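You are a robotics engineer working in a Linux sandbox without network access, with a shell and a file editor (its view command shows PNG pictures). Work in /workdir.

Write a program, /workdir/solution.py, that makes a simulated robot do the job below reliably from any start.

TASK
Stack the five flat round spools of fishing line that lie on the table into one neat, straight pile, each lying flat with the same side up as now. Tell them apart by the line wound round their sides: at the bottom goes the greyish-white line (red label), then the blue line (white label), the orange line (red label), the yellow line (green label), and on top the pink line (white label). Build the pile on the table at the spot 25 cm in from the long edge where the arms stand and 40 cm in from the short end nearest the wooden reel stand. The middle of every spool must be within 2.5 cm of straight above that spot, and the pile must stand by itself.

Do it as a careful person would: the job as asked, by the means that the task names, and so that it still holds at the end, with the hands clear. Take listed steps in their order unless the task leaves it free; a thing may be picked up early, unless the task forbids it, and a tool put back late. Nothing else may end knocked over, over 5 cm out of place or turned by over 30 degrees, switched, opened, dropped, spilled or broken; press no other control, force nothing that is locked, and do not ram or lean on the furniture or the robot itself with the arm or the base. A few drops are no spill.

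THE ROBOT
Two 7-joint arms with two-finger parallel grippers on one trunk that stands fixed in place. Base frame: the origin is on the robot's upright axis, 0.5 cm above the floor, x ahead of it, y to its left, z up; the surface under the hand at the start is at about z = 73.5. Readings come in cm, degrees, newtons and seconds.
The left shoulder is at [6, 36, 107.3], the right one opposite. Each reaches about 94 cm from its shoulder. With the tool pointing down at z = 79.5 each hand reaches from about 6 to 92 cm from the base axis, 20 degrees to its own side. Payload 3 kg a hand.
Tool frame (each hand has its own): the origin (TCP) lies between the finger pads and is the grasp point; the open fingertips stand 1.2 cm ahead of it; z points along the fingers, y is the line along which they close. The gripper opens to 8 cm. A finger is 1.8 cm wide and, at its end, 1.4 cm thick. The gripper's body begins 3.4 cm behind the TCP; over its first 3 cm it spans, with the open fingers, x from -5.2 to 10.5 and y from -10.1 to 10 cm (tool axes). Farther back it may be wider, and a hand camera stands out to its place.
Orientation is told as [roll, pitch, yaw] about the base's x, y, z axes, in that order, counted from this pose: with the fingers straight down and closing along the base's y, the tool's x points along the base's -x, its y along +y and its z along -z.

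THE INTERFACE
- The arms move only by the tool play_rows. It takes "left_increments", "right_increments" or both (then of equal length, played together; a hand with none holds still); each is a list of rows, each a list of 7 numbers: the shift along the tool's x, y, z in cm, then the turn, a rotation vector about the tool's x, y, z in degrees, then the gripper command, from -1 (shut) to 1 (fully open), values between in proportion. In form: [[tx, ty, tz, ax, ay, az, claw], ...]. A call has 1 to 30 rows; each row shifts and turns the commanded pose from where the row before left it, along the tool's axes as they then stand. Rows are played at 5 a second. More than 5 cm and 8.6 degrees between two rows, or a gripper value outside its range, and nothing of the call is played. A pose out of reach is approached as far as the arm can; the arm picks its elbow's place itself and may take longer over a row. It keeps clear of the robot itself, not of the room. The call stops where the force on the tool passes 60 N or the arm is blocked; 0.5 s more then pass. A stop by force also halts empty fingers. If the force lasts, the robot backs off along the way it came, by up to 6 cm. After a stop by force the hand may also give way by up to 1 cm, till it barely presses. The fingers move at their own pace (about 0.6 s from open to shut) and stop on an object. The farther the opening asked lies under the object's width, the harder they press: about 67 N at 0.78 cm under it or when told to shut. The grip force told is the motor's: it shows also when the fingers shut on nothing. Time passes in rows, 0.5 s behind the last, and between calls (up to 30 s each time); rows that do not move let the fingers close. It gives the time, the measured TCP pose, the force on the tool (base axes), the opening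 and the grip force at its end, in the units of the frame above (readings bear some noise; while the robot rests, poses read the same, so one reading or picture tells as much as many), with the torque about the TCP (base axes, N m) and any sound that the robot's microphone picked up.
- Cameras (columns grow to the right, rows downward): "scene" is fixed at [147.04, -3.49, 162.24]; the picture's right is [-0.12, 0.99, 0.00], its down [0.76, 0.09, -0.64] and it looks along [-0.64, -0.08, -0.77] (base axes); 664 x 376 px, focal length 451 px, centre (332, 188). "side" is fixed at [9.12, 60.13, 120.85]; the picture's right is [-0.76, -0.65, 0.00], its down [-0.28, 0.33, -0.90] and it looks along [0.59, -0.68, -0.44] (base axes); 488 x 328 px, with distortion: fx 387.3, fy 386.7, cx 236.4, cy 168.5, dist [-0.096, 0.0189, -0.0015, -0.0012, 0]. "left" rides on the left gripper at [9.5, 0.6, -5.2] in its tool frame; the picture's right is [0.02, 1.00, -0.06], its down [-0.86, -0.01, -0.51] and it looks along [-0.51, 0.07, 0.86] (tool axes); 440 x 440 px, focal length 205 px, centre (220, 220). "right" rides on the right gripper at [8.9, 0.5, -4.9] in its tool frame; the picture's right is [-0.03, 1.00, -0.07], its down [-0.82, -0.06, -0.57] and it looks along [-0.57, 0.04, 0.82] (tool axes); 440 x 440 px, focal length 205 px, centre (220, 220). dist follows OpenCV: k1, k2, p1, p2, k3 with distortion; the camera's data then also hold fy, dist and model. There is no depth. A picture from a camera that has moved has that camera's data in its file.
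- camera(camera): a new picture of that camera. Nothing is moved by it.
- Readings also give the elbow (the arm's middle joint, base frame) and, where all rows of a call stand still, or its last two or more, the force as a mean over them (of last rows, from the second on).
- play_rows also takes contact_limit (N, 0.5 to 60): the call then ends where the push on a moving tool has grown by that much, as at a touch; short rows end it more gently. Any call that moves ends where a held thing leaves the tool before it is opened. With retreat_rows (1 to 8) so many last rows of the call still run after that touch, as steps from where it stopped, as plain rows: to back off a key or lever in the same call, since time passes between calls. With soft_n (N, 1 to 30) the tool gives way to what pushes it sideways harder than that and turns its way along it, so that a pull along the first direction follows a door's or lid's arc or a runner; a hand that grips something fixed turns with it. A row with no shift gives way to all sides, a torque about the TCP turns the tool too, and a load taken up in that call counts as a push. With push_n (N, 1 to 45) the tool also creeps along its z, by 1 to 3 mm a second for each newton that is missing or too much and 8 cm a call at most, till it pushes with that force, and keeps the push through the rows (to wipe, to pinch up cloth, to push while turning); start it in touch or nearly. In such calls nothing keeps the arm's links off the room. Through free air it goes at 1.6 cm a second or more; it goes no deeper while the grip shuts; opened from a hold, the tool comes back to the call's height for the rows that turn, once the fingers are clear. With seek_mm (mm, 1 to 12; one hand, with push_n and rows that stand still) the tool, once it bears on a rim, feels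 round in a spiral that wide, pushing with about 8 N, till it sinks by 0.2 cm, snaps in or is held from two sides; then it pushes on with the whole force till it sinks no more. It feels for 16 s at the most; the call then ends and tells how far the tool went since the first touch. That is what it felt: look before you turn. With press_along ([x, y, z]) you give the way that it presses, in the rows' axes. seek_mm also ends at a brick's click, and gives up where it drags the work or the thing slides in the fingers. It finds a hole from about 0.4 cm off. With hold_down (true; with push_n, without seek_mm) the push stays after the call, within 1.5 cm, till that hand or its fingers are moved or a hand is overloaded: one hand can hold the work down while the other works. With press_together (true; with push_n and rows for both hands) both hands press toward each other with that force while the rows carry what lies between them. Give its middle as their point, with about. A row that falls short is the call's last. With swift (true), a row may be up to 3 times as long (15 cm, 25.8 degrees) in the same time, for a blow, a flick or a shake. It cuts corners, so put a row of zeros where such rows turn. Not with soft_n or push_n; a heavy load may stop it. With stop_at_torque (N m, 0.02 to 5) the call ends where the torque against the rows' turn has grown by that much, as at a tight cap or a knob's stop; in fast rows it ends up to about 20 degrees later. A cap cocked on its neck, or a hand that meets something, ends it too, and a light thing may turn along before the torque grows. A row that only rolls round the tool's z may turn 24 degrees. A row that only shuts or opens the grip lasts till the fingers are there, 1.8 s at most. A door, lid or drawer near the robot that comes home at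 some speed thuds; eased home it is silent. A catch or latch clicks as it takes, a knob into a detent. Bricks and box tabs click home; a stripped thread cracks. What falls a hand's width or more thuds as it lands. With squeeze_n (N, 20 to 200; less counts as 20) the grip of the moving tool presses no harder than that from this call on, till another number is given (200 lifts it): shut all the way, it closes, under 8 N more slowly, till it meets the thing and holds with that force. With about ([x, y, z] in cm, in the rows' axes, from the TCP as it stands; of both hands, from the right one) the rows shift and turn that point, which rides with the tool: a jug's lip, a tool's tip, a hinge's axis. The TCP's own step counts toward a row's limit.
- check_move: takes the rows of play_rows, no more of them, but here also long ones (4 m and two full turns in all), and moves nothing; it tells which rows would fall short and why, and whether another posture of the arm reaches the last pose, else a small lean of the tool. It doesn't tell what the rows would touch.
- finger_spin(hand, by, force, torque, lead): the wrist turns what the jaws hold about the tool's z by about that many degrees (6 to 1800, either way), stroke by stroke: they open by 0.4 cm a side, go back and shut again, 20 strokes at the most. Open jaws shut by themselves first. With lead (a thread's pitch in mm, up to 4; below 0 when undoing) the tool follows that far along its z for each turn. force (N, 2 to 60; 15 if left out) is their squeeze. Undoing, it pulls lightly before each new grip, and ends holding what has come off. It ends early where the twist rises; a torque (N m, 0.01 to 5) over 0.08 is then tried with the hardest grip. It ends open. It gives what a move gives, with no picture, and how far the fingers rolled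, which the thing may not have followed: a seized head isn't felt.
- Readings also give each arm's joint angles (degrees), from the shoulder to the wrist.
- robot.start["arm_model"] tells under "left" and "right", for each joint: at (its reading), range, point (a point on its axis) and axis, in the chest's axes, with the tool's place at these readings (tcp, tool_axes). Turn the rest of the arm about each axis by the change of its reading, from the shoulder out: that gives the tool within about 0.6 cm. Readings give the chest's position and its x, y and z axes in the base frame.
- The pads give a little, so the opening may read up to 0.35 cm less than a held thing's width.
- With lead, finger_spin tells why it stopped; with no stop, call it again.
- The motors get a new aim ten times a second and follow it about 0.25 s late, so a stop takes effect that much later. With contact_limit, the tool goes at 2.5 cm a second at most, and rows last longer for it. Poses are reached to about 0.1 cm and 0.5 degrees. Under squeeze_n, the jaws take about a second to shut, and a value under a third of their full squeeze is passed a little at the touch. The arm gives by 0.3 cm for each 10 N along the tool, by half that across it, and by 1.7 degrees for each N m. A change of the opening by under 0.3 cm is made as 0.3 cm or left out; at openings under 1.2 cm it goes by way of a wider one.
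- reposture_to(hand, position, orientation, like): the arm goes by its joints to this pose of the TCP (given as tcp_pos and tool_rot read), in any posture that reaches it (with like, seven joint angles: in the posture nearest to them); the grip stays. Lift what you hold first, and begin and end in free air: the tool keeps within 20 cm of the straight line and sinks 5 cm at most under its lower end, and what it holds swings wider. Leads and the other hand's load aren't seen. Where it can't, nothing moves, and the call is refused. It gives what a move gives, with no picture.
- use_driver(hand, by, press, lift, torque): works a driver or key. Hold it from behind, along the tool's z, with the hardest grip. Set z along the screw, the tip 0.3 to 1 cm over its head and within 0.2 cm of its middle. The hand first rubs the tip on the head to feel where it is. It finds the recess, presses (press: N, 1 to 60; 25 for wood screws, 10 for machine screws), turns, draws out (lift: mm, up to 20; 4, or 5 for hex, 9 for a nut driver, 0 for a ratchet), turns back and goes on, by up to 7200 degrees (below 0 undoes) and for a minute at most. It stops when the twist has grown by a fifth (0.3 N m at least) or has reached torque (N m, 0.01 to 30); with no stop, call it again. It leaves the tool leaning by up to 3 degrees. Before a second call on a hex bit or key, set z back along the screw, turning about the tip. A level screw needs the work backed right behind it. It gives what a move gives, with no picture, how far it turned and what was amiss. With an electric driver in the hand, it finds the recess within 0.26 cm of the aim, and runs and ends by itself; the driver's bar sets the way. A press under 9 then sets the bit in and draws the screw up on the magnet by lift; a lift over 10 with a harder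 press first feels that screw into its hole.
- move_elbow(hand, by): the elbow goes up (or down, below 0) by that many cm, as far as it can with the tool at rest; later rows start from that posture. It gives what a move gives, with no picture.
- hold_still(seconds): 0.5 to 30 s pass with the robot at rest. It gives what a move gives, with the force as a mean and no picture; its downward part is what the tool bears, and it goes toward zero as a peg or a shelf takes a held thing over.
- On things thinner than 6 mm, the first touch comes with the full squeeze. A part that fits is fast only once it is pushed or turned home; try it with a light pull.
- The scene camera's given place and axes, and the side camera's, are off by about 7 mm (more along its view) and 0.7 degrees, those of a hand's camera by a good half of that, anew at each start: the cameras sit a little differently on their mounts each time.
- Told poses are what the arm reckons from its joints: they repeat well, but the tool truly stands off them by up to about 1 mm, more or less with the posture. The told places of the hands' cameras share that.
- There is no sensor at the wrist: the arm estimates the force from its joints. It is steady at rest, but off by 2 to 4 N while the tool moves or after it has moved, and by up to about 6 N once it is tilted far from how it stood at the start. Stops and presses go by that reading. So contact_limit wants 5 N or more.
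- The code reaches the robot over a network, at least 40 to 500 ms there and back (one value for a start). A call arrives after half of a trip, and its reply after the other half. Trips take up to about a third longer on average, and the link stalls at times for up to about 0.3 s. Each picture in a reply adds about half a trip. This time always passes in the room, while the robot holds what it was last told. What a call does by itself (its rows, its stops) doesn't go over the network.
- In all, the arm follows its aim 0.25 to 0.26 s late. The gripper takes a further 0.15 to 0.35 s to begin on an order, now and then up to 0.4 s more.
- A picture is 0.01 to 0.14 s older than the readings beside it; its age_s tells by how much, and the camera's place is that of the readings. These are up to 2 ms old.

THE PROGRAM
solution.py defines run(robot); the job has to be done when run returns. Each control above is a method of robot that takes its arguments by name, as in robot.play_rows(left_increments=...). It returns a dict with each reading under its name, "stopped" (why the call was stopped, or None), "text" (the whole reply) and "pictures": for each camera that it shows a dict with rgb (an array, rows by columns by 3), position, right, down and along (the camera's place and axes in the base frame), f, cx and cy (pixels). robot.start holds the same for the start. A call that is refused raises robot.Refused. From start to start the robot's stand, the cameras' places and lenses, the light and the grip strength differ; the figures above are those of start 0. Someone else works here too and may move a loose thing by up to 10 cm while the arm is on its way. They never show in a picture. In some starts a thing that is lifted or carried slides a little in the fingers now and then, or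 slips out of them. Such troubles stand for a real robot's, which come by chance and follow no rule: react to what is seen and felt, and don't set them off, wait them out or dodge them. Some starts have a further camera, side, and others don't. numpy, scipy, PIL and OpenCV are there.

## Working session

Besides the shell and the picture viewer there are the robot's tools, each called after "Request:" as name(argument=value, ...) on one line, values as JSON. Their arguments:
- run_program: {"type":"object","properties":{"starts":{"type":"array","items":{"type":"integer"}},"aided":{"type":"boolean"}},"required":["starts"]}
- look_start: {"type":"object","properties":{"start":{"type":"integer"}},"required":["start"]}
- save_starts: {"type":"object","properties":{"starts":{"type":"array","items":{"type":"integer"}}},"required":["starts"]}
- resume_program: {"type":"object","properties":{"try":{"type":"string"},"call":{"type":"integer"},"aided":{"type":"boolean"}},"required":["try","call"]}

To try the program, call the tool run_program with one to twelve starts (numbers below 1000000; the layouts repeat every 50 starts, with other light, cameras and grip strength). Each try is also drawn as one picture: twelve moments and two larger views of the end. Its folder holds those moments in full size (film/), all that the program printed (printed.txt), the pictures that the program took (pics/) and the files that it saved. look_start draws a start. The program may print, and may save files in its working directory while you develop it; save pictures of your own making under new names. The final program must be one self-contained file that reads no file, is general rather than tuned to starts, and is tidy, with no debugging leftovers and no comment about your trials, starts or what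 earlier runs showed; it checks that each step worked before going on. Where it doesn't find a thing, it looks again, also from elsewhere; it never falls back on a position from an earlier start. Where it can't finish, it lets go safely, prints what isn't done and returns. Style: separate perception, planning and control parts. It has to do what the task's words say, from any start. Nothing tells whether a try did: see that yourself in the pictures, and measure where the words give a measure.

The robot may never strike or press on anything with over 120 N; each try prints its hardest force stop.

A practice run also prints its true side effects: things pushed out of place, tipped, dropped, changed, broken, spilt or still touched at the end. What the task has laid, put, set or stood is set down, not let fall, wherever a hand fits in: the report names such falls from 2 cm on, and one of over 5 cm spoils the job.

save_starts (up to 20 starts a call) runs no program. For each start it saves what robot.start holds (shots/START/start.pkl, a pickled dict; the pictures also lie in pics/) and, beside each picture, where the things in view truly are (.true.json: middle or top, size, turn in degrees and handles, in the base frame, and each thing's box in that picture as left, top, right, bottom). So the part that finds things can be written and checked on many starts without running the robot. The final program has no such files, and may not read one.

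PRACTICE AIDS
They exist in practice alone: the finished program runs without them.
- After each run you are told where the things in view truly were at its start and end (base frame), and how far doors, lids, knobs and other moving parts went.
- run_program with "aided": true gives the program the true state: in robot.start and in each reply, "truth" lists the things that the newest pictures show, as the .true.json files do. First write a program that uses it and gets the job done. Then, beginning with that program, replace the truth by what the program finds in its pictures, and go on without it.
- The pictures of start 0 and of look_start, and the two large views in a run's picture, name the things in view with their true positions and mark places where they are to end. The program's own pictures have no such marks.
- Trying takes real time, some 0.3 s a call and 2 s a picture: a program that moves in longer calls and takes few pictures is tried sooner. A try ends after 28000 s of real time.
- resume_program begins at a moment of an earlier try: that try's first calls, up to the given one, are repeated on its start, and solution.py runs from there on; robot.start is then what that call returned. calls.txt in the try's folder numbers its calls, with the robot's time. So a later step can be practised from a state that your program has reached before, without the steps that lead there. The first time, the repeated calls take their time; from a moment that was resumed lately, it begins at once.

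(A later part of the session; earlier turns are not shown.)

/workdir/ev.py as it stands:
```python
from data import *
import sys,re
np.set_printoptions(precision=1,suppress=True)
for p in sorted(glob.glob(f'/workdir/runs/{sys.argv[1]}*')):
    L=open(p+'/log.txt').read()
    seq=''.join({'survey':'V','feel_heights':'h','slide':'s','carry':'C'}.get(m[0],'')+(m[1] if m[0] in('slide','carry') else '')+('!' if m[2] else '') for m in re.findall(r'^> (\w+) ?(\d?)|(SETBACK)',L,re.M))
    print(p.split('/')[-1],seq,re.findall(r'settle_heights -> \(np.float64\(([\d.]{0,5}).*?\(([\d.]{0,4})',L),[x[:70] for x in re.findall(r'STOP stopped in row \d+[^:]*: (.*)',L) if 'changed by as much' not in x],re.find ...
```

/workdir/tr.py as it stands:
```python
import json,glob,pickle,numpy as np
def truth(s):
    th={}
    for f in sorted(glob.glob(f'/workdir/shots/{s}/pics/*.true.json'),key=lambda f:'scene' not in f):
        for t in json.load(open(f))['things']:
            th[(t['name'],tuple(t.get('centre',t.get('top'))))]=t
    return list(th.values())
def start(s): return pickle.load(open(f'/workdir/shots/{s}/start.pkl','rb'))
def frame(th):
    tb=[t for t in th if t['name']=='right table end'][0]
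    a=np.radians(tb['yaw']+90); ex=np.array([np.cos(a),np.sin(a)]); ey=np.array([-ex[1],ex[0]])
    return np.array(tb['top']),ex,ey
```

```bash
cd /workdir && cat src/c_plan.py
```

```text
# ------------------------------------------------------------------ planning

OPENING = 4.0           # between the fingers of a hand, all the time
FINGERTIP = 1.2         # the fingertips stand this far ahead of the TCP
FINGER_HALF_WIDTH = 0.9
LEAN = 18.0             # clasping hands lean apart to make room for the wrists
CLASP_HEIGHT = 2.1      # of the TCP over the underside of a clasped spool
OPEN_GAP = 1.2          # between fingertips and rim on the way down and up
LEAD = 1.5              # sliding fingers press this far ahead of a spool's middle
TRAVEL_HEIGHT = 30.0
AMPLE, TIGHT = 3.0, 1.2     # clearance: more is of no use, less is not tried
SPOOL_CREDIT = 1.2      # spools are known this much better than the mapped things

SHOULDER = np.array([6.0, 36.0, 107.3 - ROUGH_TABLE_Z])
HAND_LENGTH, WRIST_OFFSET = 20.7, 8.8
FOLDED, STRETCHED = 28.0, 70.5      # shoulder to wrist; folded arms crowd each other
HAND_BOXES = (          # x, y and z ranges in the tool frame
    ((-1.0, 1.0), (2.0, 4.0), (-3.4, 1.2)),         # fingers
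    ((-1.0, 1.0), (-4.0, -2.0), (-3.4, 1.2)),
    ((-3.0, 3.0), (-10.2, 10.2), (-11.0, -3.4)),    # palm
    ((-5.2, 10.2), (-3.0, 3.0), (-6.4, -4.4)),      # camera and its bracket
    ((-5.2, 13.0), (-3.0, 3.0), (-11.0, -6.4)),
    ((-6.0, 6.0), (-9.0, 9.0), (-22.0, -11.0)),     # flange
)
HAND_POINTS = np.array([
    (x, y, z) for xs, ys, zs in HAND_BOXES
    for x in np.linspace(*xs, int(np.ceil(np.ptp(xs) / 3)) + 1)
    for y in np.linspace(*ys, int(np.ceil(np.ptp(ys) / 3)) + 1) for z in zs])

Slide = namedtuple("Slide", "hand yaw lean offset to")
Carry = namedtuple("Carry", "pick_axis place_axis height")


def clasp(centre, height, axis, gap):
    """Poses of both hands facing each other, their fingertips `gap` off a spool's rim."""
    out = np.sqrt(RADIUS ** 2 - (OPENING / 2) ** 2) + gap
    out += heading(LEAN) @ [FINGER_HALF_WIDTH, FINGERTIP]
    return {hand: np.array([*(centre + side * out * heading(axis + 90)),
                            height, axis - 90 * side, LEAN])
            for hand, side in SIDE.items()}


def fingers_on(centre, height, yaw, lean):
    """The pose that brings a hand's fingertips down to that height."""
    return np.array([*centre, height + tip_drop(lean), yaw, lean])


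def tip_drop(lean):
    return heading(abs(lean)) @ [FINGERTIP, FINGER_HALF_WIDTH]


def arm_shape(hand, pose, shifts):
    """Spheres that cover a hand and its wrist, for each of the pose's sideways shifts.

    Gives their centres, their radii and the wrist's distance from the shoulder.
    """
    axes = tool_axes(0, -pose[4], pose[3])
    tcp = pose[:3] + np.pad(shifts, ((0, 0), (0, 1)))
    shoulder = SHOULDER * [1, SIDE[hand], 1]
    head = tcp - HAND_LENGTH * axes[:, 2]
    elbow = 0.6 * shoulder + 0.4 * head + [0, 0, 20]
    back = unit((elbow - head) @ axes[:, :2] @ axes[:, :2].T)
    inward = SIDE[hand] * np.cross(back, axes[:, 2])
    wrist = head + WRIST_OFFSET * back
    arm = np.stack([wrist + 7 * inward, wrist + 2 * inward, wrist - 3 * inward,
                    wrist + 3 * inward + 10 * unit(elbow - wrist)], axis=1)
    centres = np.concatenate([tcp[:, None] + HAND_POINTS @ axes.T, arm], axis=1)
    radii = np.concatenate([np.zeros(len(HAND_POINTS)), [6.5, 6.5, 6.5, 9.0]])
    return centres, radii, norm(wrist - shoulder)


class Planner:
    """Chooses moves by their clearance from the mapped things and from `spools`,
    a list of (centre, height of the top)."""

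    def __init__(self, table, heights):
        self.table = table
        solid = heights[:, :, None] > np.arange(50) + 0.25
        self.distance = ndimage.distance_transform_edt(~solid) - 0.5

    def clearance(self, centres, radii, spools):
        cells = np.moveaxis(centres - [*AREA[0], 0.5], -1, 0)
        room = ndimage.map_coordinates(self.distance, cells, order=1, mode="nearest")
        for centre, top in spools:
            beside = norm(centres[..., :2] - centre) - RADIUS
            room = np.minimum(room, np.maximum(beside, centres[..., 2] - top) + SPOOL_CREDIT)
        return room - radii

    def hand_room(self, poses, spools, shifts=((0.0, 0.0),)):
        """The hands' clearance, also from the ends of their reach, at each shift of their poses."""
        rooms = []
        for hand, pose in poses.items():
            centres, radii, stretch = arm_shape(hand, pose, np.asarray(shifts))
            rooms += [self.clearance(centres, radii, spools).min(axis=1), 1.2 * (STRETCHED - stretch)]
            if len(poses) == 2:
                rooms.append((stretch - FOLDED) / 4)
        return np.min(rooms, axis=0)

    def slide_shifts(self, centre, spools):
        """Straight slides on which a spool meets nothing and stays well on the table."""
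        shifts = heading(np.arange(0, 360, 10))[:, None] * np.arange(0, 36, 1.5)[:, None]
        track = centre + shifts
        room = self.clearance(np.insert(track, 2, 1.0, axis=-1), RADIUS, spools)
        room = np.minimum(room, self.table.inset(track) - RADIUS - 1.0)
        free = np.logical_and.accumulate(room > np.minimum(room[:, :1] - 0.2, AMPLE - 0.5), axis=1)
        return shifts[free & (norm(shifts) > 2.5)]

    def slide(self, centre, shift, top, spools):
        """The best hand and posture for a slide, and the clearance that they leave."""
        offset = LEAD * unit(shift)
        track = offset + np.linspace(0, 1, int(norm(shift) / 3) + 2)[:, None] * shift
        options = []
        for hand, side in SIDE.items():
            for yaw, lean in product(-side * np.arange(-60, 121, 10), (0, 15, -15, -30)):
                room = self.hand_room({hand: fingers_on(centre, top, yaw, lean)}, spools, track).min()
                awkward = 0.002 * (abs(yaw) + 4 * abs(lean) - side * centre[1])
                options.append((worth(room) - awkward, room, Slide(hand, yaw, lean, offset, centre + shift)))
        return max(options, key=lambda option: option[0])[1:]

    def touches(self, spools):
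        """A spool and a bare place beside it that one upright hand can touch alike."""
        options = []
        for (index, (centre, top)), hand, yaw in product(enumerate(spools), SIDE, (-60, 0, 60)):
            shifts = (RADIUS + 7) * heading(np.arange(0, 360, 20))
            bare = self.hand_room({hand: fingers_on(centre, 0, yaw, 0)}, spools, shifts)
            above = self.hand_room({hand: fingers_on(centre, top, yaw, 0)}, [])
            room = np.minimum(np.minimum(bare, above), self.table.inset(centre + shifts) - 8)
            options.append((worth(room.max()) - 0.001 * abs(yaw),
                            index, hand, yaw, centre + shifts[room.argmax()]))
        return max(options, key=lambda option: option[0])[1:]

    def carry(self, centre, pick_axis, place_axis, lowest, spools):
        """The lowest clear way for a clasped spool to the goal, and the clearance on it."""
        options = []
        for height in lowest + np.array([0.0, 2.0, 4.0, 8.0, 16.0, 24.0]):
            room = np.inf
            for *xy, axis in np.linspace([*centre, pick_axis], [*self.table.goal, place_axis], 12):
                rim = np.insert(xy + RADIUS * heading(np.arange(0, 360, 30)), 2, height, axis=1)
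                poses = clasp(np.array(xy), height + CLASP_HEIGHT, axis, 0.0)
                room = min(room, self.hand_room(poses, spools)[0],
                           self.clearance(rim, 0.0, spools).min())
            options.append((worth(room) - 0.15 * (height - lowest), room,
                            Carry(pick_axis, place_axis, height)))
            if room > AMPLE - 0.1:
                break
        return max(options, key=lambda option: option[0])[1:]

    def transfer(self, centre, base, thickness, pile_top, spools, avoid):
        """How to get a spool onto the pile: a Carry, or a Slide that leads to one.

        `base` is the height of its underside; `avoid` lists clasps, as (centre, axis),
        that have failed. Gives None where there is no room for either.
        """
        goal = self.table.goal
        axes = np.arange(-50, 51, 10)
        shifts = np.zeros((1, 2))
        if base == 0:
            shifts = np.vstack([shifts, self.slide_shifts(centre, spools)])

        def clasp_room(at, underside, moves):
            rooms = np.array([
                self.hand_room(clasp(at, underside + CLASP_HEIGHT, axis, OPEN_GAP), spools, moves)
                for axis in axes])
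            skew = np.abs(axes[:, None] - bearing(at + moves))
            return np.where(skew < 46, rooms, -np.inf), 0.004 * skew

        pick_room, cost = clasp_room(centre, base, shifts)
        place_room, place_cost = (a[:, 0] for a in clasp_room(goal, pile_top, shifts[:1]))
        cost += 0.4 * (norm(shifts) > 0) + 0.01 * norm(shifts)
        for at, axis in avoid:
            cost += 1.0 * (np.abs(axes[:, None] - axis) < 15) * (norm(centre + shifts - at) < 4)
        promise = worth(pick_room) - cost
        lowest = max(base, pile_top) + AMPLE - SPOOL_CREDIT
        best, best_score, slides = None, -np.inf, {0: (np.inf, None)}
        for flat in np.argsort(-promise, axis=None)[:150]:
            a, s = np.unravel_index(flat, promise.shape)
            if promise[a, s] <= best_score + 0.05:
                break
            b = np.argmax(worth(place_room) - place_cost - 0.002 * np.abs(axes - axes[a]))
            if s not in slides:
                slides[s] = self.slide(centre, shifts[s], thickness, spools)
            slide_room, slide = slides[s]
            way_room, carry = self.carry(centre + shifts[s], axes[a], axes[b], lowest, spools)
            score = promise[a, s] + worth(slide_room) + worth(way_room)
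            score -= 0.15 * (carry.height - lowest)
            if min(pick_room[a, s], place_room[b], slide_room, way_room) > TIGHT and score > best_score:
                best, best_score = slide or carry, score
        return best

    def make_room(self, centre, top, spools, needed):
        """A Slide that takes a spool into the open and away from the `needed` places, or None."""
        def freedom(xy):
            rooms = [norm(xy - place) - RADIUS for place in needed]
            rooms.append(self.clearance(lifted(xy, 6.0), 0.0, []))
            return np.sqrt(np.clip(rooms, 0, 3 * RADIUS)).sum(axis=0)

        shifts = self.slide_shifts(centre, spools)
        gain = freedom(centre + shifts) - freedom(centre[None]) - 0.02 * norm(shifts)
        for s in np.argsort(-gain)[:(gain > 0.2).sum()]:
            room, slide = self.slide(centre, shifts[s], top, spools)
            if room > TIGHT:
                return slide
        return None

    def next_move(self, scene, avoid):
        """The spool to move next and how: the lowest missing one, or one that is in its way."""
        index, goal = scene.stacked(), self.table.goal
        centre, thickness = scene.centres[index], scene.thickness
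        spot_taken = index == 0 and norm(scene.centres[1:] - goal).min() < 2 * RADIUS + 0.5
        if not spot_taken:
            move = self.transfer(centre, scene.levels[index] * thickness, thickness,
                                 index * thickness, scene.others(index), avoid)
            if move:
                return index, move
        loose = [i for i in range(index, len(ORDER)) if scene.levels[i] == 0]
        for i in sorted(loose, key=lambda i: norm(scene.centres[i] - [goal, centre]).min()):
            needed = [goal] if i == index else [goal, centre]
            move = self.make_room(scene.centres[i], thickness, scene.others(i), needed)
            if move:
                return i, move
        return index, None


def worth(room):
    """What a clearance counts for: 0 at best, falling steeply once it is short of ample."""
    return np.minimum(room - AMPLE, 0) + 0.05 * np.minimum(room - 2 * AMPLE, 0)
```

```bash
cd /workdir && cat src/d_control.py src/z_debug.py
```

```text
# ------------------------------------------------------------------- control

ROW_TURN = 8.0
GUARD_FORCE, TOUCH_FORCE = 12.0, 6.0
CLASP_FORCE, HELD_FORCE = 13.0, 4.0
TIGHTEST_GAP = -1.5     # the arms give a little, so the fingertips aim inside the rim
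HOVER = 11.0            # of the TCP over a spool's top, for a close look
SURVEY_HEIGHT = 39.0
# Viewpoints of the left hand as (x, y, yaw); the right hand mirrors them.
VIEWPOINTS = ((62, 20, -90), (72, 16, -170), (73, 36, -130), (60, 48, -90), (42, 46, -20), (42, 16, 0))
PARKING = (42, 52, 0)
EASY_POSTURE, SHOULDER_DRIFT = [0, 0, 0, 120, 0, 55, 0], 35.0
MAX_SETBACKS = 10


def mirrored(x, y, yaw):
    return {hand: np.array([x, side * y, SURVEY_HEIGHT, side * yaw, 0.0])
            for hand, side in SIDE.items()}


class Hands:
    """Moves the hands through poses and keeps track of what they were last told."""

    def __init__(self, robot):
        self.robot = robot
        self.state = robot.start
        self.table_z = ROUGH_TABLE_Z
        self.told = {hand: self.measured(hand) for hand in SIDE}
        self.gap, self.idle_squeeze = OPEN_GAP, 0.0

    def measured(self, hand):
        return np.array(self.state[f"{hand}_tcp_pos"]), tool_axes(*self.state[f"{hand}_tool_rot"])

    def pose(self, hand):
        (x, y, z), axes = self.told[hand]
        yaw = bearing(-axes[:, 0])
        middle = -45 * SIDE[hand]       # of the wrist's range
        yaw = (yaw - middle + 180) % 360 - 180 + middle
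        return np.array([x, y, z - self.table_z, yaw, np.degrees(np.arcsin(-axes[2, 0]))])

    def row(self, hand, pose):
        position, axes = self.told[hand]
        self.told[hand] = pose[:3] + [0, 0, self.table_z], tool_axes(0, -pose[4], pose[3])
        shift = axes.T @ (self.told[hand][0] - position)
        turn = Rotation.from_matrix(axes.T @ self.told[hand][1]).as_rotvec(degrees=True)
        return [*shift.tolist(), *turn.tolist(), OPENING / 4 - 1]

    def rows(self, waypoints):
        return {f"{hand}_increments": [self.row(hand, poses[hand]) for poses in waypoints]
                for hand in waypoints[0]}

    def can_follow(self, waypoints):
        told = dict(self.told)
        answer = self.robot.check_move(**self.rows(waypoints))
        self.told = told
        return "fall short" not in answer["text"]

    def follow(self, waypoints, **options):
        """Plays one row for each waypoint; tells whether the hands got to the last."""
        for first in range(0, len(waypoints), 30):
            try:
                self.state = self.robot.play_rows(**self.rows(waypoints[first:first + 30]), **options)
                stopped = self.state["stopped"]
            except self.robot.Refused:
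                stopped = True
            if stopped or any(norm(self.measured(hand)[0] - self.told[hand][0]) > 1.5
                              for hand in waypoints[0]):
                self.told.update({hand: self.measured(hand) for hand in waypoints[0]})
                return False
        return True

    def try_move(self, targets, step=4.0, **options):
        starts = {hand: self.pose(hand) for hand in targets}
        ways = {hand: targets[hand] - starts[hand] for hand in targets}
        count = int(max(max(norm(way[:3]) / step, norm(way[3:]) / ROW_TURN)
                        for way in ways.values())) + 1
        return self.follow([{hand: starts[hand] + ways[hand] * (i + 1) / count for hand in targets}
                            for i in range(count)], **options)

    def move(self, targets, step=4.0, **options):
        if not self.try_move(targets, step, **options):
            raise Setback("a hand was held up on its way")

    def lower(self, targets, step=2.0):
        self.move(targets, step, contact_limit=GUARD_FORCE)

    def rise(self):
        """Takes the hands straight up to where they pass over everything."""
        low = {hand: self.pose(hand) for hand in SIDE if self.pose(hand)[2] < TRAVEL_HEIGHT - 1}
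        if low:
            self.move(at_height(low, TRAVEL_HEIGHT), 3.0)

    def travel(self, targets):
        """Goes up, across and, feeling for anything in the way, down."""
        self.rise()
        if all(pose[2] >= TRAVEL_HEIGHT for pose in targets.values()):
            self.move(targets)
        else:
            self.move({**mirrored(*PARKING), **at_height(targets, TRAVEL_HEIGHT)})
            self.lower(targets)

    def unwind(self):
        """Turns back a shoulder that has drifted round; the hands must be high up."""
        for hand in SIDE:
            if abs(self.state[f"{hand}_joint angles"][0]) > SHOULDER_DRIFT:
                with suppress(self.robot.Refused):
                    self.state = self.robot.reposture_to(
                        hand=hand, position=self.state[f"{hand}_tcp_pos"],
                        orientation=self.state[f"{hand}_tool_rot"], like=EASY_POSTURE)
                self.told[hand] = self.measured(hand)

    def touch(self, hand, expected, doubt):
        """Lowers the fingertips onto a surface and gives its height."""
        here = {hand: self.pose(hand)}
        drop = tip_drop(here[hand][4])
        self.lower(at_height(here, expected + drop + doubt))
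        if self.try_move(at_height(here, expected + drop - doubt), 0.1, contact_limit=TOUCH_FORCE):
            raise Setback("the fingers did not meet the surface")
        return self.pose(hand)[2] - drop

    def middle(self):
        """The clasping hands' middle as (x, y, height, axis)."""
        return (self.pose("left") + self.pose("right"))[:4] / 2

    def squeeze(self):
        """The force with which the clasping hands are pushed apart."""
        apart = np.subtract(self.state["left_force"], self.state["right_force"])
        return apart[:2] @ heading(self.middle()[3] + 90) / 2 - self.idle_squeeze

    def close_in(self, centre, height, axis):
        """Brings the hands together till they hold something; tells whether they do."""
        self.idle_squeeze += self.squeeze()
        for gap in np.linspace(-0.5, TIGHTEST_GAP, 6):
            self.gap = gap
            self.try_move(clasp(centre, height, axis, gap), 0.21)
            if self.squeeze() > CLASP_FORCE:
                return True
        return False

    def bear(self, centre, height, axis, step, **options):
        """Moves the clasping hands as one; tells whether they arrived."""
        start, end = self.middle(), np.array([*centre, height, axis])
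        count = int(max(norm((end - start)[:3]) / step, abs(axis - start[3]) / 3)) + 2
        return self.follow([clasp(at[:2], at[2], at[3], self.gap)
                            for at in np.linspace(start, end, count)[1:]], **options)

    def put_back(self, route):
        for stop in reversed(route):
            self.bear(*stop, 0.6)

    def let_go(self):
        poses = {hand: self.pose(hand) for hand in SIDE}
        for pose in poses.values():
            pose[:2] -= (OPEN_GAP - self.gap) * heading(pose[3])
        self.try_move(poses, 0.3)


def at_height(poses, height):
    return {hand: np.array([*pose[:2], height, *pose[3:]]) for hand, pose in poses.items()}


class Job:
    """Looks, plans and acts, one checked step at a time."""

    def __init__(self, robot):
        self.robot = robot
        self.hands = Hands(robot)
        self.scene = None
        self.planner = None
        self.touched = False
        self.failed_clasps = []

    def look(self, hands=tuple(SIDE)):
        return [View(hand, self.robot.camera(camera=hand)["pictures"][hand], self.hands.measured(hand)[1])
                for hand in hands]

    def survey(self, offset):
        """Finds the table, the spools and whatever else stands about."""
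        views = []
        for x, y, yaw in VIEWPOINTS:
            self.hands.travel(mirrored(x - offset, y + offset, yaw))
            views += self.look()
        self.scene = scene = self.scene or Scene(views)
        self.hands.table_z = scene.table_z
        if not scene.update(views):
            raise Setback("not every spool can be seen lying flat")
        self.planner = Planner(scene.table, map_heights(views, scene.table_z, scene.table, scene.centres))

    def review(self):
        """Looks down on the pile and the loose spools; tells whether all were seen."""
        x, y = self.scene.table.goal
        poses = mirrored(x - 8, 18, -30)
        self.hands.travel({hand: pose + [0, y, 0, 0, 0] for hand, pose in poses.items()})
        return self.scene.update(self.look())

    def approach(self, index, poses_over):
        """Hovers over a spool until a close look finds it right under the hands."""
        self.hands.travel(poses_over(self.scene.centres[index]))
        if self.scene.close_look(index, self.look(tuple(poses_over(self.scene.centres[index])))) > 1.2:
            raise Setback(f"the {ORDER[index]} spool has moved")
        return self.scene.centres[index].copy()

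    def press(self, index, hand, yaw, lean=0, offset=0):
        """Sets one hand's fingertips on top of a spool and gives the top's height."""
        top = self.scene.thickness
        hover = top + HOVER + 4
        centre = self.approach(index, lambda xy: {hand: fingers_on(xy + offset, hover, yaw, lean)})
        self.hands.lower({hand: fingers_on(centre + offset, top + 4, yaw, lean)})
        return self.hands.touch(hand, top, 0.7 if self.touched else 1.5)

    def feel_heights(self):
        """Touches a spool's top and the bare table."""
        index, hand, yaw, bare = self.planner.touches(self.scene.others(None))
        top = self.press(index, hand, yaw, 0)
        self.hands.travel({hand: fingers_on(bare, 4.0, yaw, 0)})
        table = self.hands.touch(hand, top - ROUGH_THICKNESS, 1.0)
        if abs(top - table - ROUGH_THICKNESS) > 0.5:
            raise Setback("the heights felt do not fit a spool")
        self.scene.settle_heights(table, top)
        self.hands.table_z = self.scene.table_z
        self.touched = True

    def slide(self, index, slide):
        """Draws a spool over the table under one hand's fingertips."""
        top = self.press(index, slide.hand, slide.yaw, slide.lean, slide.offset)
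        end = fingers_on(slide.to + slide.offset, top - 0.2, slide.yaw, slide.lean)
        self.hands.move(at_height({slide.hand: self.hands.pose(slide.hand)}, end[2]))
        self.hands.move({slide.hand: end}, 1.0, contact_limit=20)
        self.scene.centres[index] = slide.to

    def carry(self, index, carry):
        """Clasps a spool between both hands and sets it on the pile."""
        hands, scene, name = self.hands, self.scene, ORDER[index]
        axis, goal = carry.pick_axis, scene.table.goal
        hover = scene.top(index) + HOVER
        centre = self.approach(index, lambda xy: clasp(xy, hover, axis, OPEN_GAP))
        low = scene.top(index) - scene.thickness + CLASP_HEIGHT
        high = carry.height + CLASP_HEIGHT
        down = index * scene.thickness + CLASP_HEIGHT
        route = [(centre, low, axis), (centre, high, axis),
                 (goal, high, carry.place_axis), (goal, down + 0.7, carry.place_axis)]
        self.failed_clasps.append((centre, axis))
        if not hands.can_follow([clasp(*stop, TIGHTEST_GAP) for stop in route]):
            raise Setback(f"the arms cannot carry the {name} spool that way")
        hands.lower(clasp(centre, low + 2.5, axis, OPEN_GAP))
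        hands.lower(clasp(centre, low, axis, OPEN_GAP), 0.2)
        try:
            if not hands.close_in(*route[0]):
                raise Setback(f"the {name} spool was not between the hands")
            for leg, step in enumerate((1.0, 1.2, 0.4)):
                arrived = hands.bear(*route[leg + 1], step)
                if hands.squeeze() < HELD_FORCE:
                    raise Setback(f"the {name} spool slipped out")
                if not arrived:
                    hands.put_back(route[:leg + 1])
                    raise Setback(f"the {name} spool was held up and put back")
            if hands.bear(goal, down - 0.9, carry.place_axis, 0.1, contact_limit=TOUCH_FORCE):
                hands.put_back(route)
                raise Setback(f"the {name} spool met nothing to rest on")
        finally:
            hands.let_go()
        self.failed_clasps.pop()
        scene.centres[index], scene.levels[index] = goal, index

    def step(self):
        """Does the next thing that brings the lowest missing spool nearer to its place."""
        index, move = self.planner.next_move(self.scene, self.failed_clasps)
        if move is None:
            raise Setback(f"there is no room to take the {ORDER[index]} spool")
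        if isinstance(move, Carry):
            self.carry(index, move)
        else:
            self.slide(index, move)

    def work(self):
        """Builds the pile; gives what is left undone, or None."""
        setbacks, trouble = 0, "it took too many moves"
        for _ in range(40):
            try:
                if self.planner is None or not self.review():
                    self.survey(2.0 * (setbacks % 3))
                if self.scene.stacked() == len(ORDER):
                    return None
                self.hands.unwind()
                if self.touched:
                    self.step()
                else:
                    self.feel_heights()
            except Setback as setback:
                print("Looking again:", setback)
                setbacks, trouble = setbacks + 1, setback
                if setbacks == MAX_SETBACKS:
                    break
                if setbacks % 2 == 0:
                    self.planner = None
        done = self.scene.stacked() if self.scene else 0
        return f"not on the pile: {', '.join(ORDER[done:])} ({trouble})"


def run(robot):
    job = Job(robot)
    undone = job.work()
    if undone:
        job.hands.try_move(at_height({hand: job.hands.pose(hand) for hand in SIDE}, SURVEY_HEIGHT))
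        print("Not finished;", undone)
    else:
        print("All five spools are stacked on the spot.")


# ---- practice-only recording
import pickle as _pk, time as _tm
_run=run
def run(robot):
    log=open('log.txt','w'); rec=[]; T=globals().get('TRUTH',{})
    def P(*a): print(*a,file=log); log.flush()
    globals()['LOG']=P
    np.set_printoptions(precision=2,suppress=True,linewidth=200)
    T['start']=T['now']=robot.start.get('truth'); T['all']=list(T['start'] or [])
    st={'last':robot.start,'tag':'','n':0}
    def sp(r): return [(np.round(t['centre'],1).tolist(),t['tilt']) for t in r.get('truth') or [] if 'line spool' in t['name'] and min(t['size'])<3]
    class Proxy:
        start=robot.start; Refused=robot.Refused
        def __getattr__(s,k): return getattr(robot,k)
        def play_rows(s,**k):
            st['n']+=1
            try: r=robot.play_rows(**k)
            except robot.Refused as e:
                P('   REFUSED',e); raise
            st['last']=r
            P('      #%d t%.0f'%(st['n'],r['t']),*[f"{h[0]} {r[h+'_tcp_pos']} {r[h+'_tool_rot']} F{r[h+'_force']}" for h in SIDE if h+'_increments' in k],k.get('contact_limit',''),('STOP '+r['stopped']) if r['stopped'] else '',*[x for x in r['text'].split('\n') if 'sound' in x or 'heard' in x])
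            return r
        def reposture_to(s,**k):
            st['n']+=1; h=k['hand']; b=st['last']
            try: r=robot.reposture_to(**k)
            except robot.Refused as e:
                P('   REPOSTURE REFUSED',e); raise
            st['last']=r; P('   REPOSTURE',h,'dt%.0f'%(r['t']-b['t']),b[h+'_joint angles'],r[h+'_joint angles'],k['position'],r[h+'_tcp_pos'],r['stopped']); return r
        def check_move(s,**k):
            st['n']+=1; r=robot.check_move(**k); P('      check',r['text'][:200]); return r
        def camera(s,camera):
            st['n']+=1
            r=robot.camera(camera=camera); p=dict(r['pictures'][camera])
            p['png']=cv2.imencode('.png',p.pop('rgb'))[1]
            if r.get('truth'):
                T['now']=r['truth']; T['all']+=r['truth']
            rec.append(dict(tag=st['tag'],n=st['n'],hand=camera,pic=p,truth=r.get('truth'),state={k:v for k,v in st['last'].items() if k not in('pictures','truth','text','arm_model')}))
            return r
    def wrap(cls,name,tag=False,after=None):
        if not hasattr(cls,name): return
        f=getattr(cls,name); f=getattr(f,'orig',f)
        def g(self,*a,**k):
            t0=_tm.process_time()
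            if tag:
                st['tag']=name+(str(a[0]) if a and isinstance(a[0],(int,np.integer)) else ''); P('>',name,*a)
            try: r=f(self,*a,**k)
            except Setback as e:
                P('  SETBACK in',name,e); raise
            if after: P('  ',name,'->',after(self,r,a),'cpu %.1f'%(_tm.process_time()-t0))
            return r
        g.orig=f; setattr(cls,name,g)
    for n in ('survey','review','feel_heights','slide','carry'): wrap(Job,n,tag=True)
    wrap(Planner,'transfer',after=lambda s,r,a:r); wrap(Planner,'make_room',after=lambda s,r,a:r)
    wrap(Hands,'touch',after=lambda s,r,a:round(r+s.table_z,2))
    wrap(Scene,'__init__',after=lambda s,r,a:('goal',s.table.goal,'z',round(s.table_z,2),s.mounts))
    wrap(Scene,'update',after=lambda s,r,a:(r,s.centres.round(1).tolist(),s.levels,'pic',len(rec)))
    wrap(Scene,'close_look',after=lambda s,r,a:(r,s.centres[a[0]],'pic',len(rec)))
    wrap(Scene,'settle_heights',after=lambda s,r,a:(s.table_z,s.thickness))
    try: _run(Proxy())
    finally:
        P('END t',st['last']['t'])
        _pk.dump(dict(rec=rec,truth=T['start']),open('rec.pkl','wb'))
```

```bash
cd /workdir && ls runs/025_start122 runs/025_start122/film; cat runs/025_start122/printed.txt; cat t_scene.py; cat pt.py; cat data.py; cat simplan.py
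```

```text
runs/025_start122:
calls.txt
film
film.png
log.txt
pics
printed.txt
rec.pkl
solution.py

runs/025_start122/film:
00_0s.png
01_29s.png
02_52s.png
03_88s.png
04_111s.png
05_148s.png
06_195s.png
07_244s.png
08_303s.png
09_388s.png
10_491s.png
11_579s.png
Looking again: the fingers did not meet the surface
Looking again: there is no room to take the pink spool
Looking again: there is no room to take the pink spool
Looking again: there is no room to take the pink spool
Looking again: there is no room to take the pink spool
Looking again: there is no room to take the pink spool
Looking again: there is no room to take the pink spool
Looking again: there is no room to take the pink spool
Looking again: there is no room to take the pink spool
Looking again: there is no room to take the pink spool
Not finished; not on the pile: pink (there is no room to take the pink spool)
from pt import *
import time,sys
runs=[p for a in sys.argv[1:] for p in sorted(glob.glob('/workdir/runs/'+a))] or RUNS
tiles=[]
for p in runs:
    d=load(p); s=int(p.split('start')[1]); t0=time.time()
    if not d['truth']: d['truth']=tr.truth(s%50)
    zt,goal,ex,ey=table(d); V=[mkview(r) for r in d['rec'][:12]]
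    try: sc=Scene(V); ok=sc.update(V); sc.heights=map_heights(V,sc.table_z,sc.table,sc.centres)
    except Setback as e: print(p,e); continue
    sp=spools(d['truth'])
    print(s,'z %.2f'%(sc.table_z-zt),'goal',np.array([ex,ey])@(sc.table.goal-goal),'ang %.1f'%(bearing(sc.table.inward)-bearing(ex)),np.round(getattr(sc.table,'lengths',0)),'spools',norm(sc.centres-sp[:,:2]) if len(sp)==5 else '', '%.0fs'%(time.time()-t0))
    im=cv2.applyColorMap(np.uint8(np.clip(sc.heights/26*255,0,255)),cv2.COLORMAP_TURBO)[...,::-1].copy(); im[sc.heights==0]=255; im[sc.table.inset(grid(*AREA,1.))<0]=200
    im=cv2.resize(im,None,fx=3,fy=3,interpolation=cv2.INTER_NEAREST); px=lambda c:tuple(int(v) for v in ((np.array(c[:2])-AREA[0]+.5)*3)[::-1])
    for c in sc.centres: cv2.circle(im,px(c),13,(0,0,0),1)
    cv2.circle(im,px(goal),3,(0,160,0),-1)
    for t in d['truth']+[t for r in d['rec'][:12] for t in r['truth'] or []]:
        if 'bottle' in t['name'] or 'oil can' in t['name']: cv2.circle(im,px(t['centre']),10,(255,0,255),1); cv2.putText(im,t['name'][-6],px(np.array(t['centre'])+[0,5,0]),0,0.4,(255,0,255))
    cv2.putText(im,str(s),(5,20),0,0.6,(0,0,0)); tiles.append(im)
while len(tiles)%3: tiles.append(tiles[0]*0)
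Image.fromarray(np.vstack([np.hstack(tiles[i:i+3]) for i in range(0,len(tiles),3)])).save('/tmp/a.png')
from data import *
exec(''.join(open(f'/workdir/src/{f}.py').read() for f in ('a_head','b_see','c_plan','d_control')))
np.set_printoptions(precision=2,suppress=True,linewidth=200)
from PIL import Image
def mkview(r): return View(r['hand'],r['pic'],tool_axes(*r['state'][r['hand']+'_tool_rot']))
def table(d):
    o,ex,ey=tr.frame(d['truth']); return o[2],o[:2]-15*ex+2*ey,ex,ey
import pickle,glob,numpy as np,cv2,tr
def load(path):
    d=pickle.load(open(path+'/rec.pkl','rb'))
    for r in d['rec']:
        if 'png' in r['pic']: r['pic']['rgb']=cv2.imdecode(r['pic']['png'],1)
    return d
def spools(th): return np.array([t['centre'] for t in th if 'line spool' in t['name'] and min(t['size'])<3])
RUNS=sorted(glob.glob('/workdir/runs/012_*')+glob.glob('/workdir/runs/016_*'),key=lambda p:int(p.split('start')[1]))
import sys,time,numpy as np,os
src=''.join(open(f'/workdir/src/{f}.py').read() for f in ('a_head','b_shim','c_plan','d_control'))
exec(src)
import tr
from multiprocessing import Pool
np.set_printoptions(precision=1,suppress=True)
GHOST=int(os.environ.get('GHOST',1)); MOVE=int(os.environ.get('MOVE',0))
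def one(s):
    th=tr.truth(s%60); TRUTH.update(all=th,start=th,now=th)
    sc=Scene([]); rng=np.random.default_rng(s)
    o,ex,ey=tr.frame(th)
    nom=np.array([(-20,18),(-20,31),(-8,22),(-24.5,-16),(-10.5,-16)])
    loc=lambda c:np.stack([(c-o[:2])@ex,(c-o[:2])@ey],-1)
    r,k=linear_sum_assignment(norm(nom[:,None]-loc(sc.centres)[None])); sc.centres=sc.centres[k]
    if len(k)<5: return f'{s} missing'
    real=Planner(sc.table,sc.heights)
    if GHOST:
        g=np.stack(np.meshgrid(np.arange(AREA[0][0],AREA[1][0]),np.arange(AREA[0][1],AREA[1][1]),indexing='ij'),-1); L=loc(g)
        H=sc.heights.copy(); box=(H>3)&(H<7)&(L[...,1]<-5); H[box]=np.clip(5+(-8-L[...,1])*1.2,5,25)[box]
        H=ndimage.grey_dilation(H,footprint=ndimage.generate_binary_structure(2,1)); H=np.maximum(H+2*(H>0),2*ndimage.binary_dilation(H>0))
        H[norm(g[:,:,None]-sc.centres).min(-1)<7]=0; H[g[...,0]>100]=26; sc.heights=H
    pl=Planner(sc.table,sc.heights); out=[]; t0=time.time(); victim=rng.integers(5) if MOVE else -1
    for it in range(20):
        i=sc.stacked()
        if i==5: break
        if i==victim:
            victim=-1
            for _ in range(100):
                c=sc.centres[i]+rng.uniform(4,10)*heading(rng.uniform(0,360))
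                if real.clearance(np.array([[*c,1.]]),RADIUS,[])[0]>0.3 and sc.table.inset(c)>5 and min(norm(c-p) for p,_ in sc.others(i))>9.3: sc.centres[i]=c; out.append(f'{i}:MOVED{loc(c)}'); break
        if hasattr(pl,'next_move'): j,m=pl.next_move(sc,[])
        else: j,m=i,pl.transfer(sc.centres[i],0,2.4,i*2.4,sc.others(i),[])
        if m is None: out.append(f'{i}:NONE'); break
        if isinstance(m,Carry): out.append(f'{i}:C({m.pick_axis},{m.place_axis},+{m.height-i*2.4:.0f})'); sc.centres[i]=sc.table.goal; sc.levels[i]=i
        else: out.append(f'{j}:S({m.hand[0]}{m.yaw}/{m.lean},{loc(m.to)-loc(sc.centres[j])})'); sc.centres[j]=m.to
    else: out.append('LOOP NONE')
    return ' '.join([str(s),*out,'%.0fs'%(time.time()-t0)])
if __name__=='__main__':
    for r in Pool(2).imap(one,map(int,sys.argv[1:])): print(r,flush=True)
```

```bash
cd /workdir && python3 ev.py 025; grep -h REPOSTURE runs/025_*/log.txt | cut -c1-220 | head -20
```

```text
025_start115 Vhs0C0s1C1s2C2s3C3s4C4 [('73.25', '2.40')] [] []
025_start117 Vhs0C0s1C1s2C2C3s4C4 [('73.8', '2.39')] [] []
025_start118 Vhs0C0C1s2C2s3C3s4C4 [('73.72', '2.37')] [] []
025_start119 Vhs0C0s1C1s2C2s3C3s4C4 [('74.7', '2.37')] [] []
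025_start120 Vhs0C0s1C1s2C2C3s4C4 [('74.94', '2.37')] [] []
025_start122 Vhs0C0s1C1s2C2C3s4!!VVVV [('73.98', '2.38')] [] []
025_start123 Vhs0C0C1s2C2C3!C3s4C4 [('74.95', '2.39')] [] []
025_start124 Vhs0C0C1s2C2s3C3s4s4s4C4 [('73.74', '2.39')] [] []
025_start125 Vhs0C0s1C1s2C2C3s4C4 [('74.19', '2.40')] [] []
025_start128 Vhs0C0s1C1s2C2C3s4C4 [('74.92', '2.37')] [] []
   REPOSTURE right dt4 [-54.1, -18.9, 60.6, 120.2, 17.5, 70.1, -30.8] [16.5, -8.4, -3.7, 120.6, -0.6, 67.8, -16.9] [55.76, -24.93, 112.19] [55.79, -24.94, 112.18] None
   REPOSTURE left dt2 [39.7, -6.7, -18.8, 117.6, -2.4, 68.5, -8.0] [17.7, -6.3, 2.3, 117.6, 0.2, 68.5, -10.1] [55.21, 18.0, 112.73] [55.21, 17.99, 112.71] None
   REPOSTURE right dt2 [-42.7, -12.7, 58.7, 117.2, 11.5, 69.7, -18.7] [11.4, -6.3, 8.4, 117.4, 1.1, 68.6, -10.6] [55.2, -18.0, 112.75] [55.22, -17.94, 112.76] None
   REPOSTURE right dt2 [36.9, -5.9, -16.4, 116.7, -1.7, 69.3, -8.9] [13.2, -5.7, 6.3, 116.6, 0.8, 69.4, -10.8] [55.43, -18.17, 112.71] [55.46, -18.17, 112.73] None
   REPOSTURE right dt3 [-41.4, -22.8, 46.2, 126.3, 17.4, 70.6, -33.4] [19.0, -15.3, -7.7, 126.9, -2.1, 68.2, -17.7] [52.48, -27.26, 112.72] [52.46, -27.28, 112.69] None
   REPOSTURE left dt4 [44.2, 0.3, -29.9, 108.4, 0.3, 71.2, -15.8] [44.2, 0.4, -29.9, 108.4, 0.4, 71.3, -15.9] [60.46, 21.95, 113.69] [60.5, 21.94, 113.67] None
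   REPOSTURE left dt4 [42.8, 0.1, -28.4, 108.5, -0.5, 71.3, -15.2] [42.8, 0.1, -28.4, 108.4, -0.5, 71.4, -15.3] [60.45, 22.11, 113.82] [60.45, 22.21, 113.81] None
   REPOSTURE right dt3 [-38.7, -12.7, 50.4, 118.8, 10.8, 69.6, -22.6] [8.4, -7.9, 6.7, 118.9, 1.1, 68.8, -15.5] [55.67, -22.27, 112.88] [55.65, -22.28, 112.88] None
   REPOSTURE left dt4 [-43.2, -6.2, 65.0, 112.9, 5.9, 70.0, -10.2] [8.5, -2.7, 15.3, 113.1, 0.7, 69.4, -6.2] [55.76, 13.83, 112.89] [55.78, 13.8, 112.84] None
   REPOSTURE left dt4 [-49.1, -7.3, 70.2, 112.3, 7.3, 70.5, -11.5] [12.7, -2.6, 11.0, 112.6, 0.5, 69.8, -6.2] [55.91, 13.85, 113.07] [55.9, 13.88, 113.12] None
   REPOSTURE right dt3 [-49.1, -15.3, 59.5, 117.9, 13.9, 70.3, -25.0] [8.2, -7.4, 6.8, 118.4, 1.2, 68.7, -15.2] [55.96, -22.12, 112.97] [55.95, -22.17, 112.96] None
   REPOSTURE left dt2 [42.1, 2.2, -14.6, 105.8, 0.6, 71.9, -2.5] [16.6, 2.3, 11.3, 105.7, -0.5, 72.0, -2.0] [56.78, 9.36, 113.85] [56.82, 9.38, 113.87] None
   REPOSTURE right dt3 [-45.8, -13.2, 51.9, 117.2, 11.2, 71.3, -28.5] [17.3, -8.2, -6.7, 117.8, -0.7, 69.9, -19.2] [56.77, -26.67, 113.93] [56.71, -26.68, 113.91] None
   REPOSTURE right dt2 [35.6, -8.7, -23.8, 117.5, -3.8, 70.5, -16.6] [22.6, -8.1, -11.6, 117.5, -1.8, 70.4, -18.2] [56.72, -26.74, 113.92] [56.7, -26.72, 113.94] None
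   REPOSTURE right dt4 [-56.3, -27.5, 61.5, 122.0, 25.1, 73.6, -35.5] [8.2, -11.4, 5.8, 123.0, 1.5, 68.6, -16.8] [53.71, -23.61, 112.72] [53.76, -23.62, 112.68] None
   REPOSTURE left dt2 [36.6, -13.0, -24.9, 122.6, -5.8, 69.5, -15.8] [19.2, -11.9, -8.7, 122.7, -1.8, 69.3, -18.8] [54.49, 27.62, 113.19] [54.45, 27.57, 113.24] None
```

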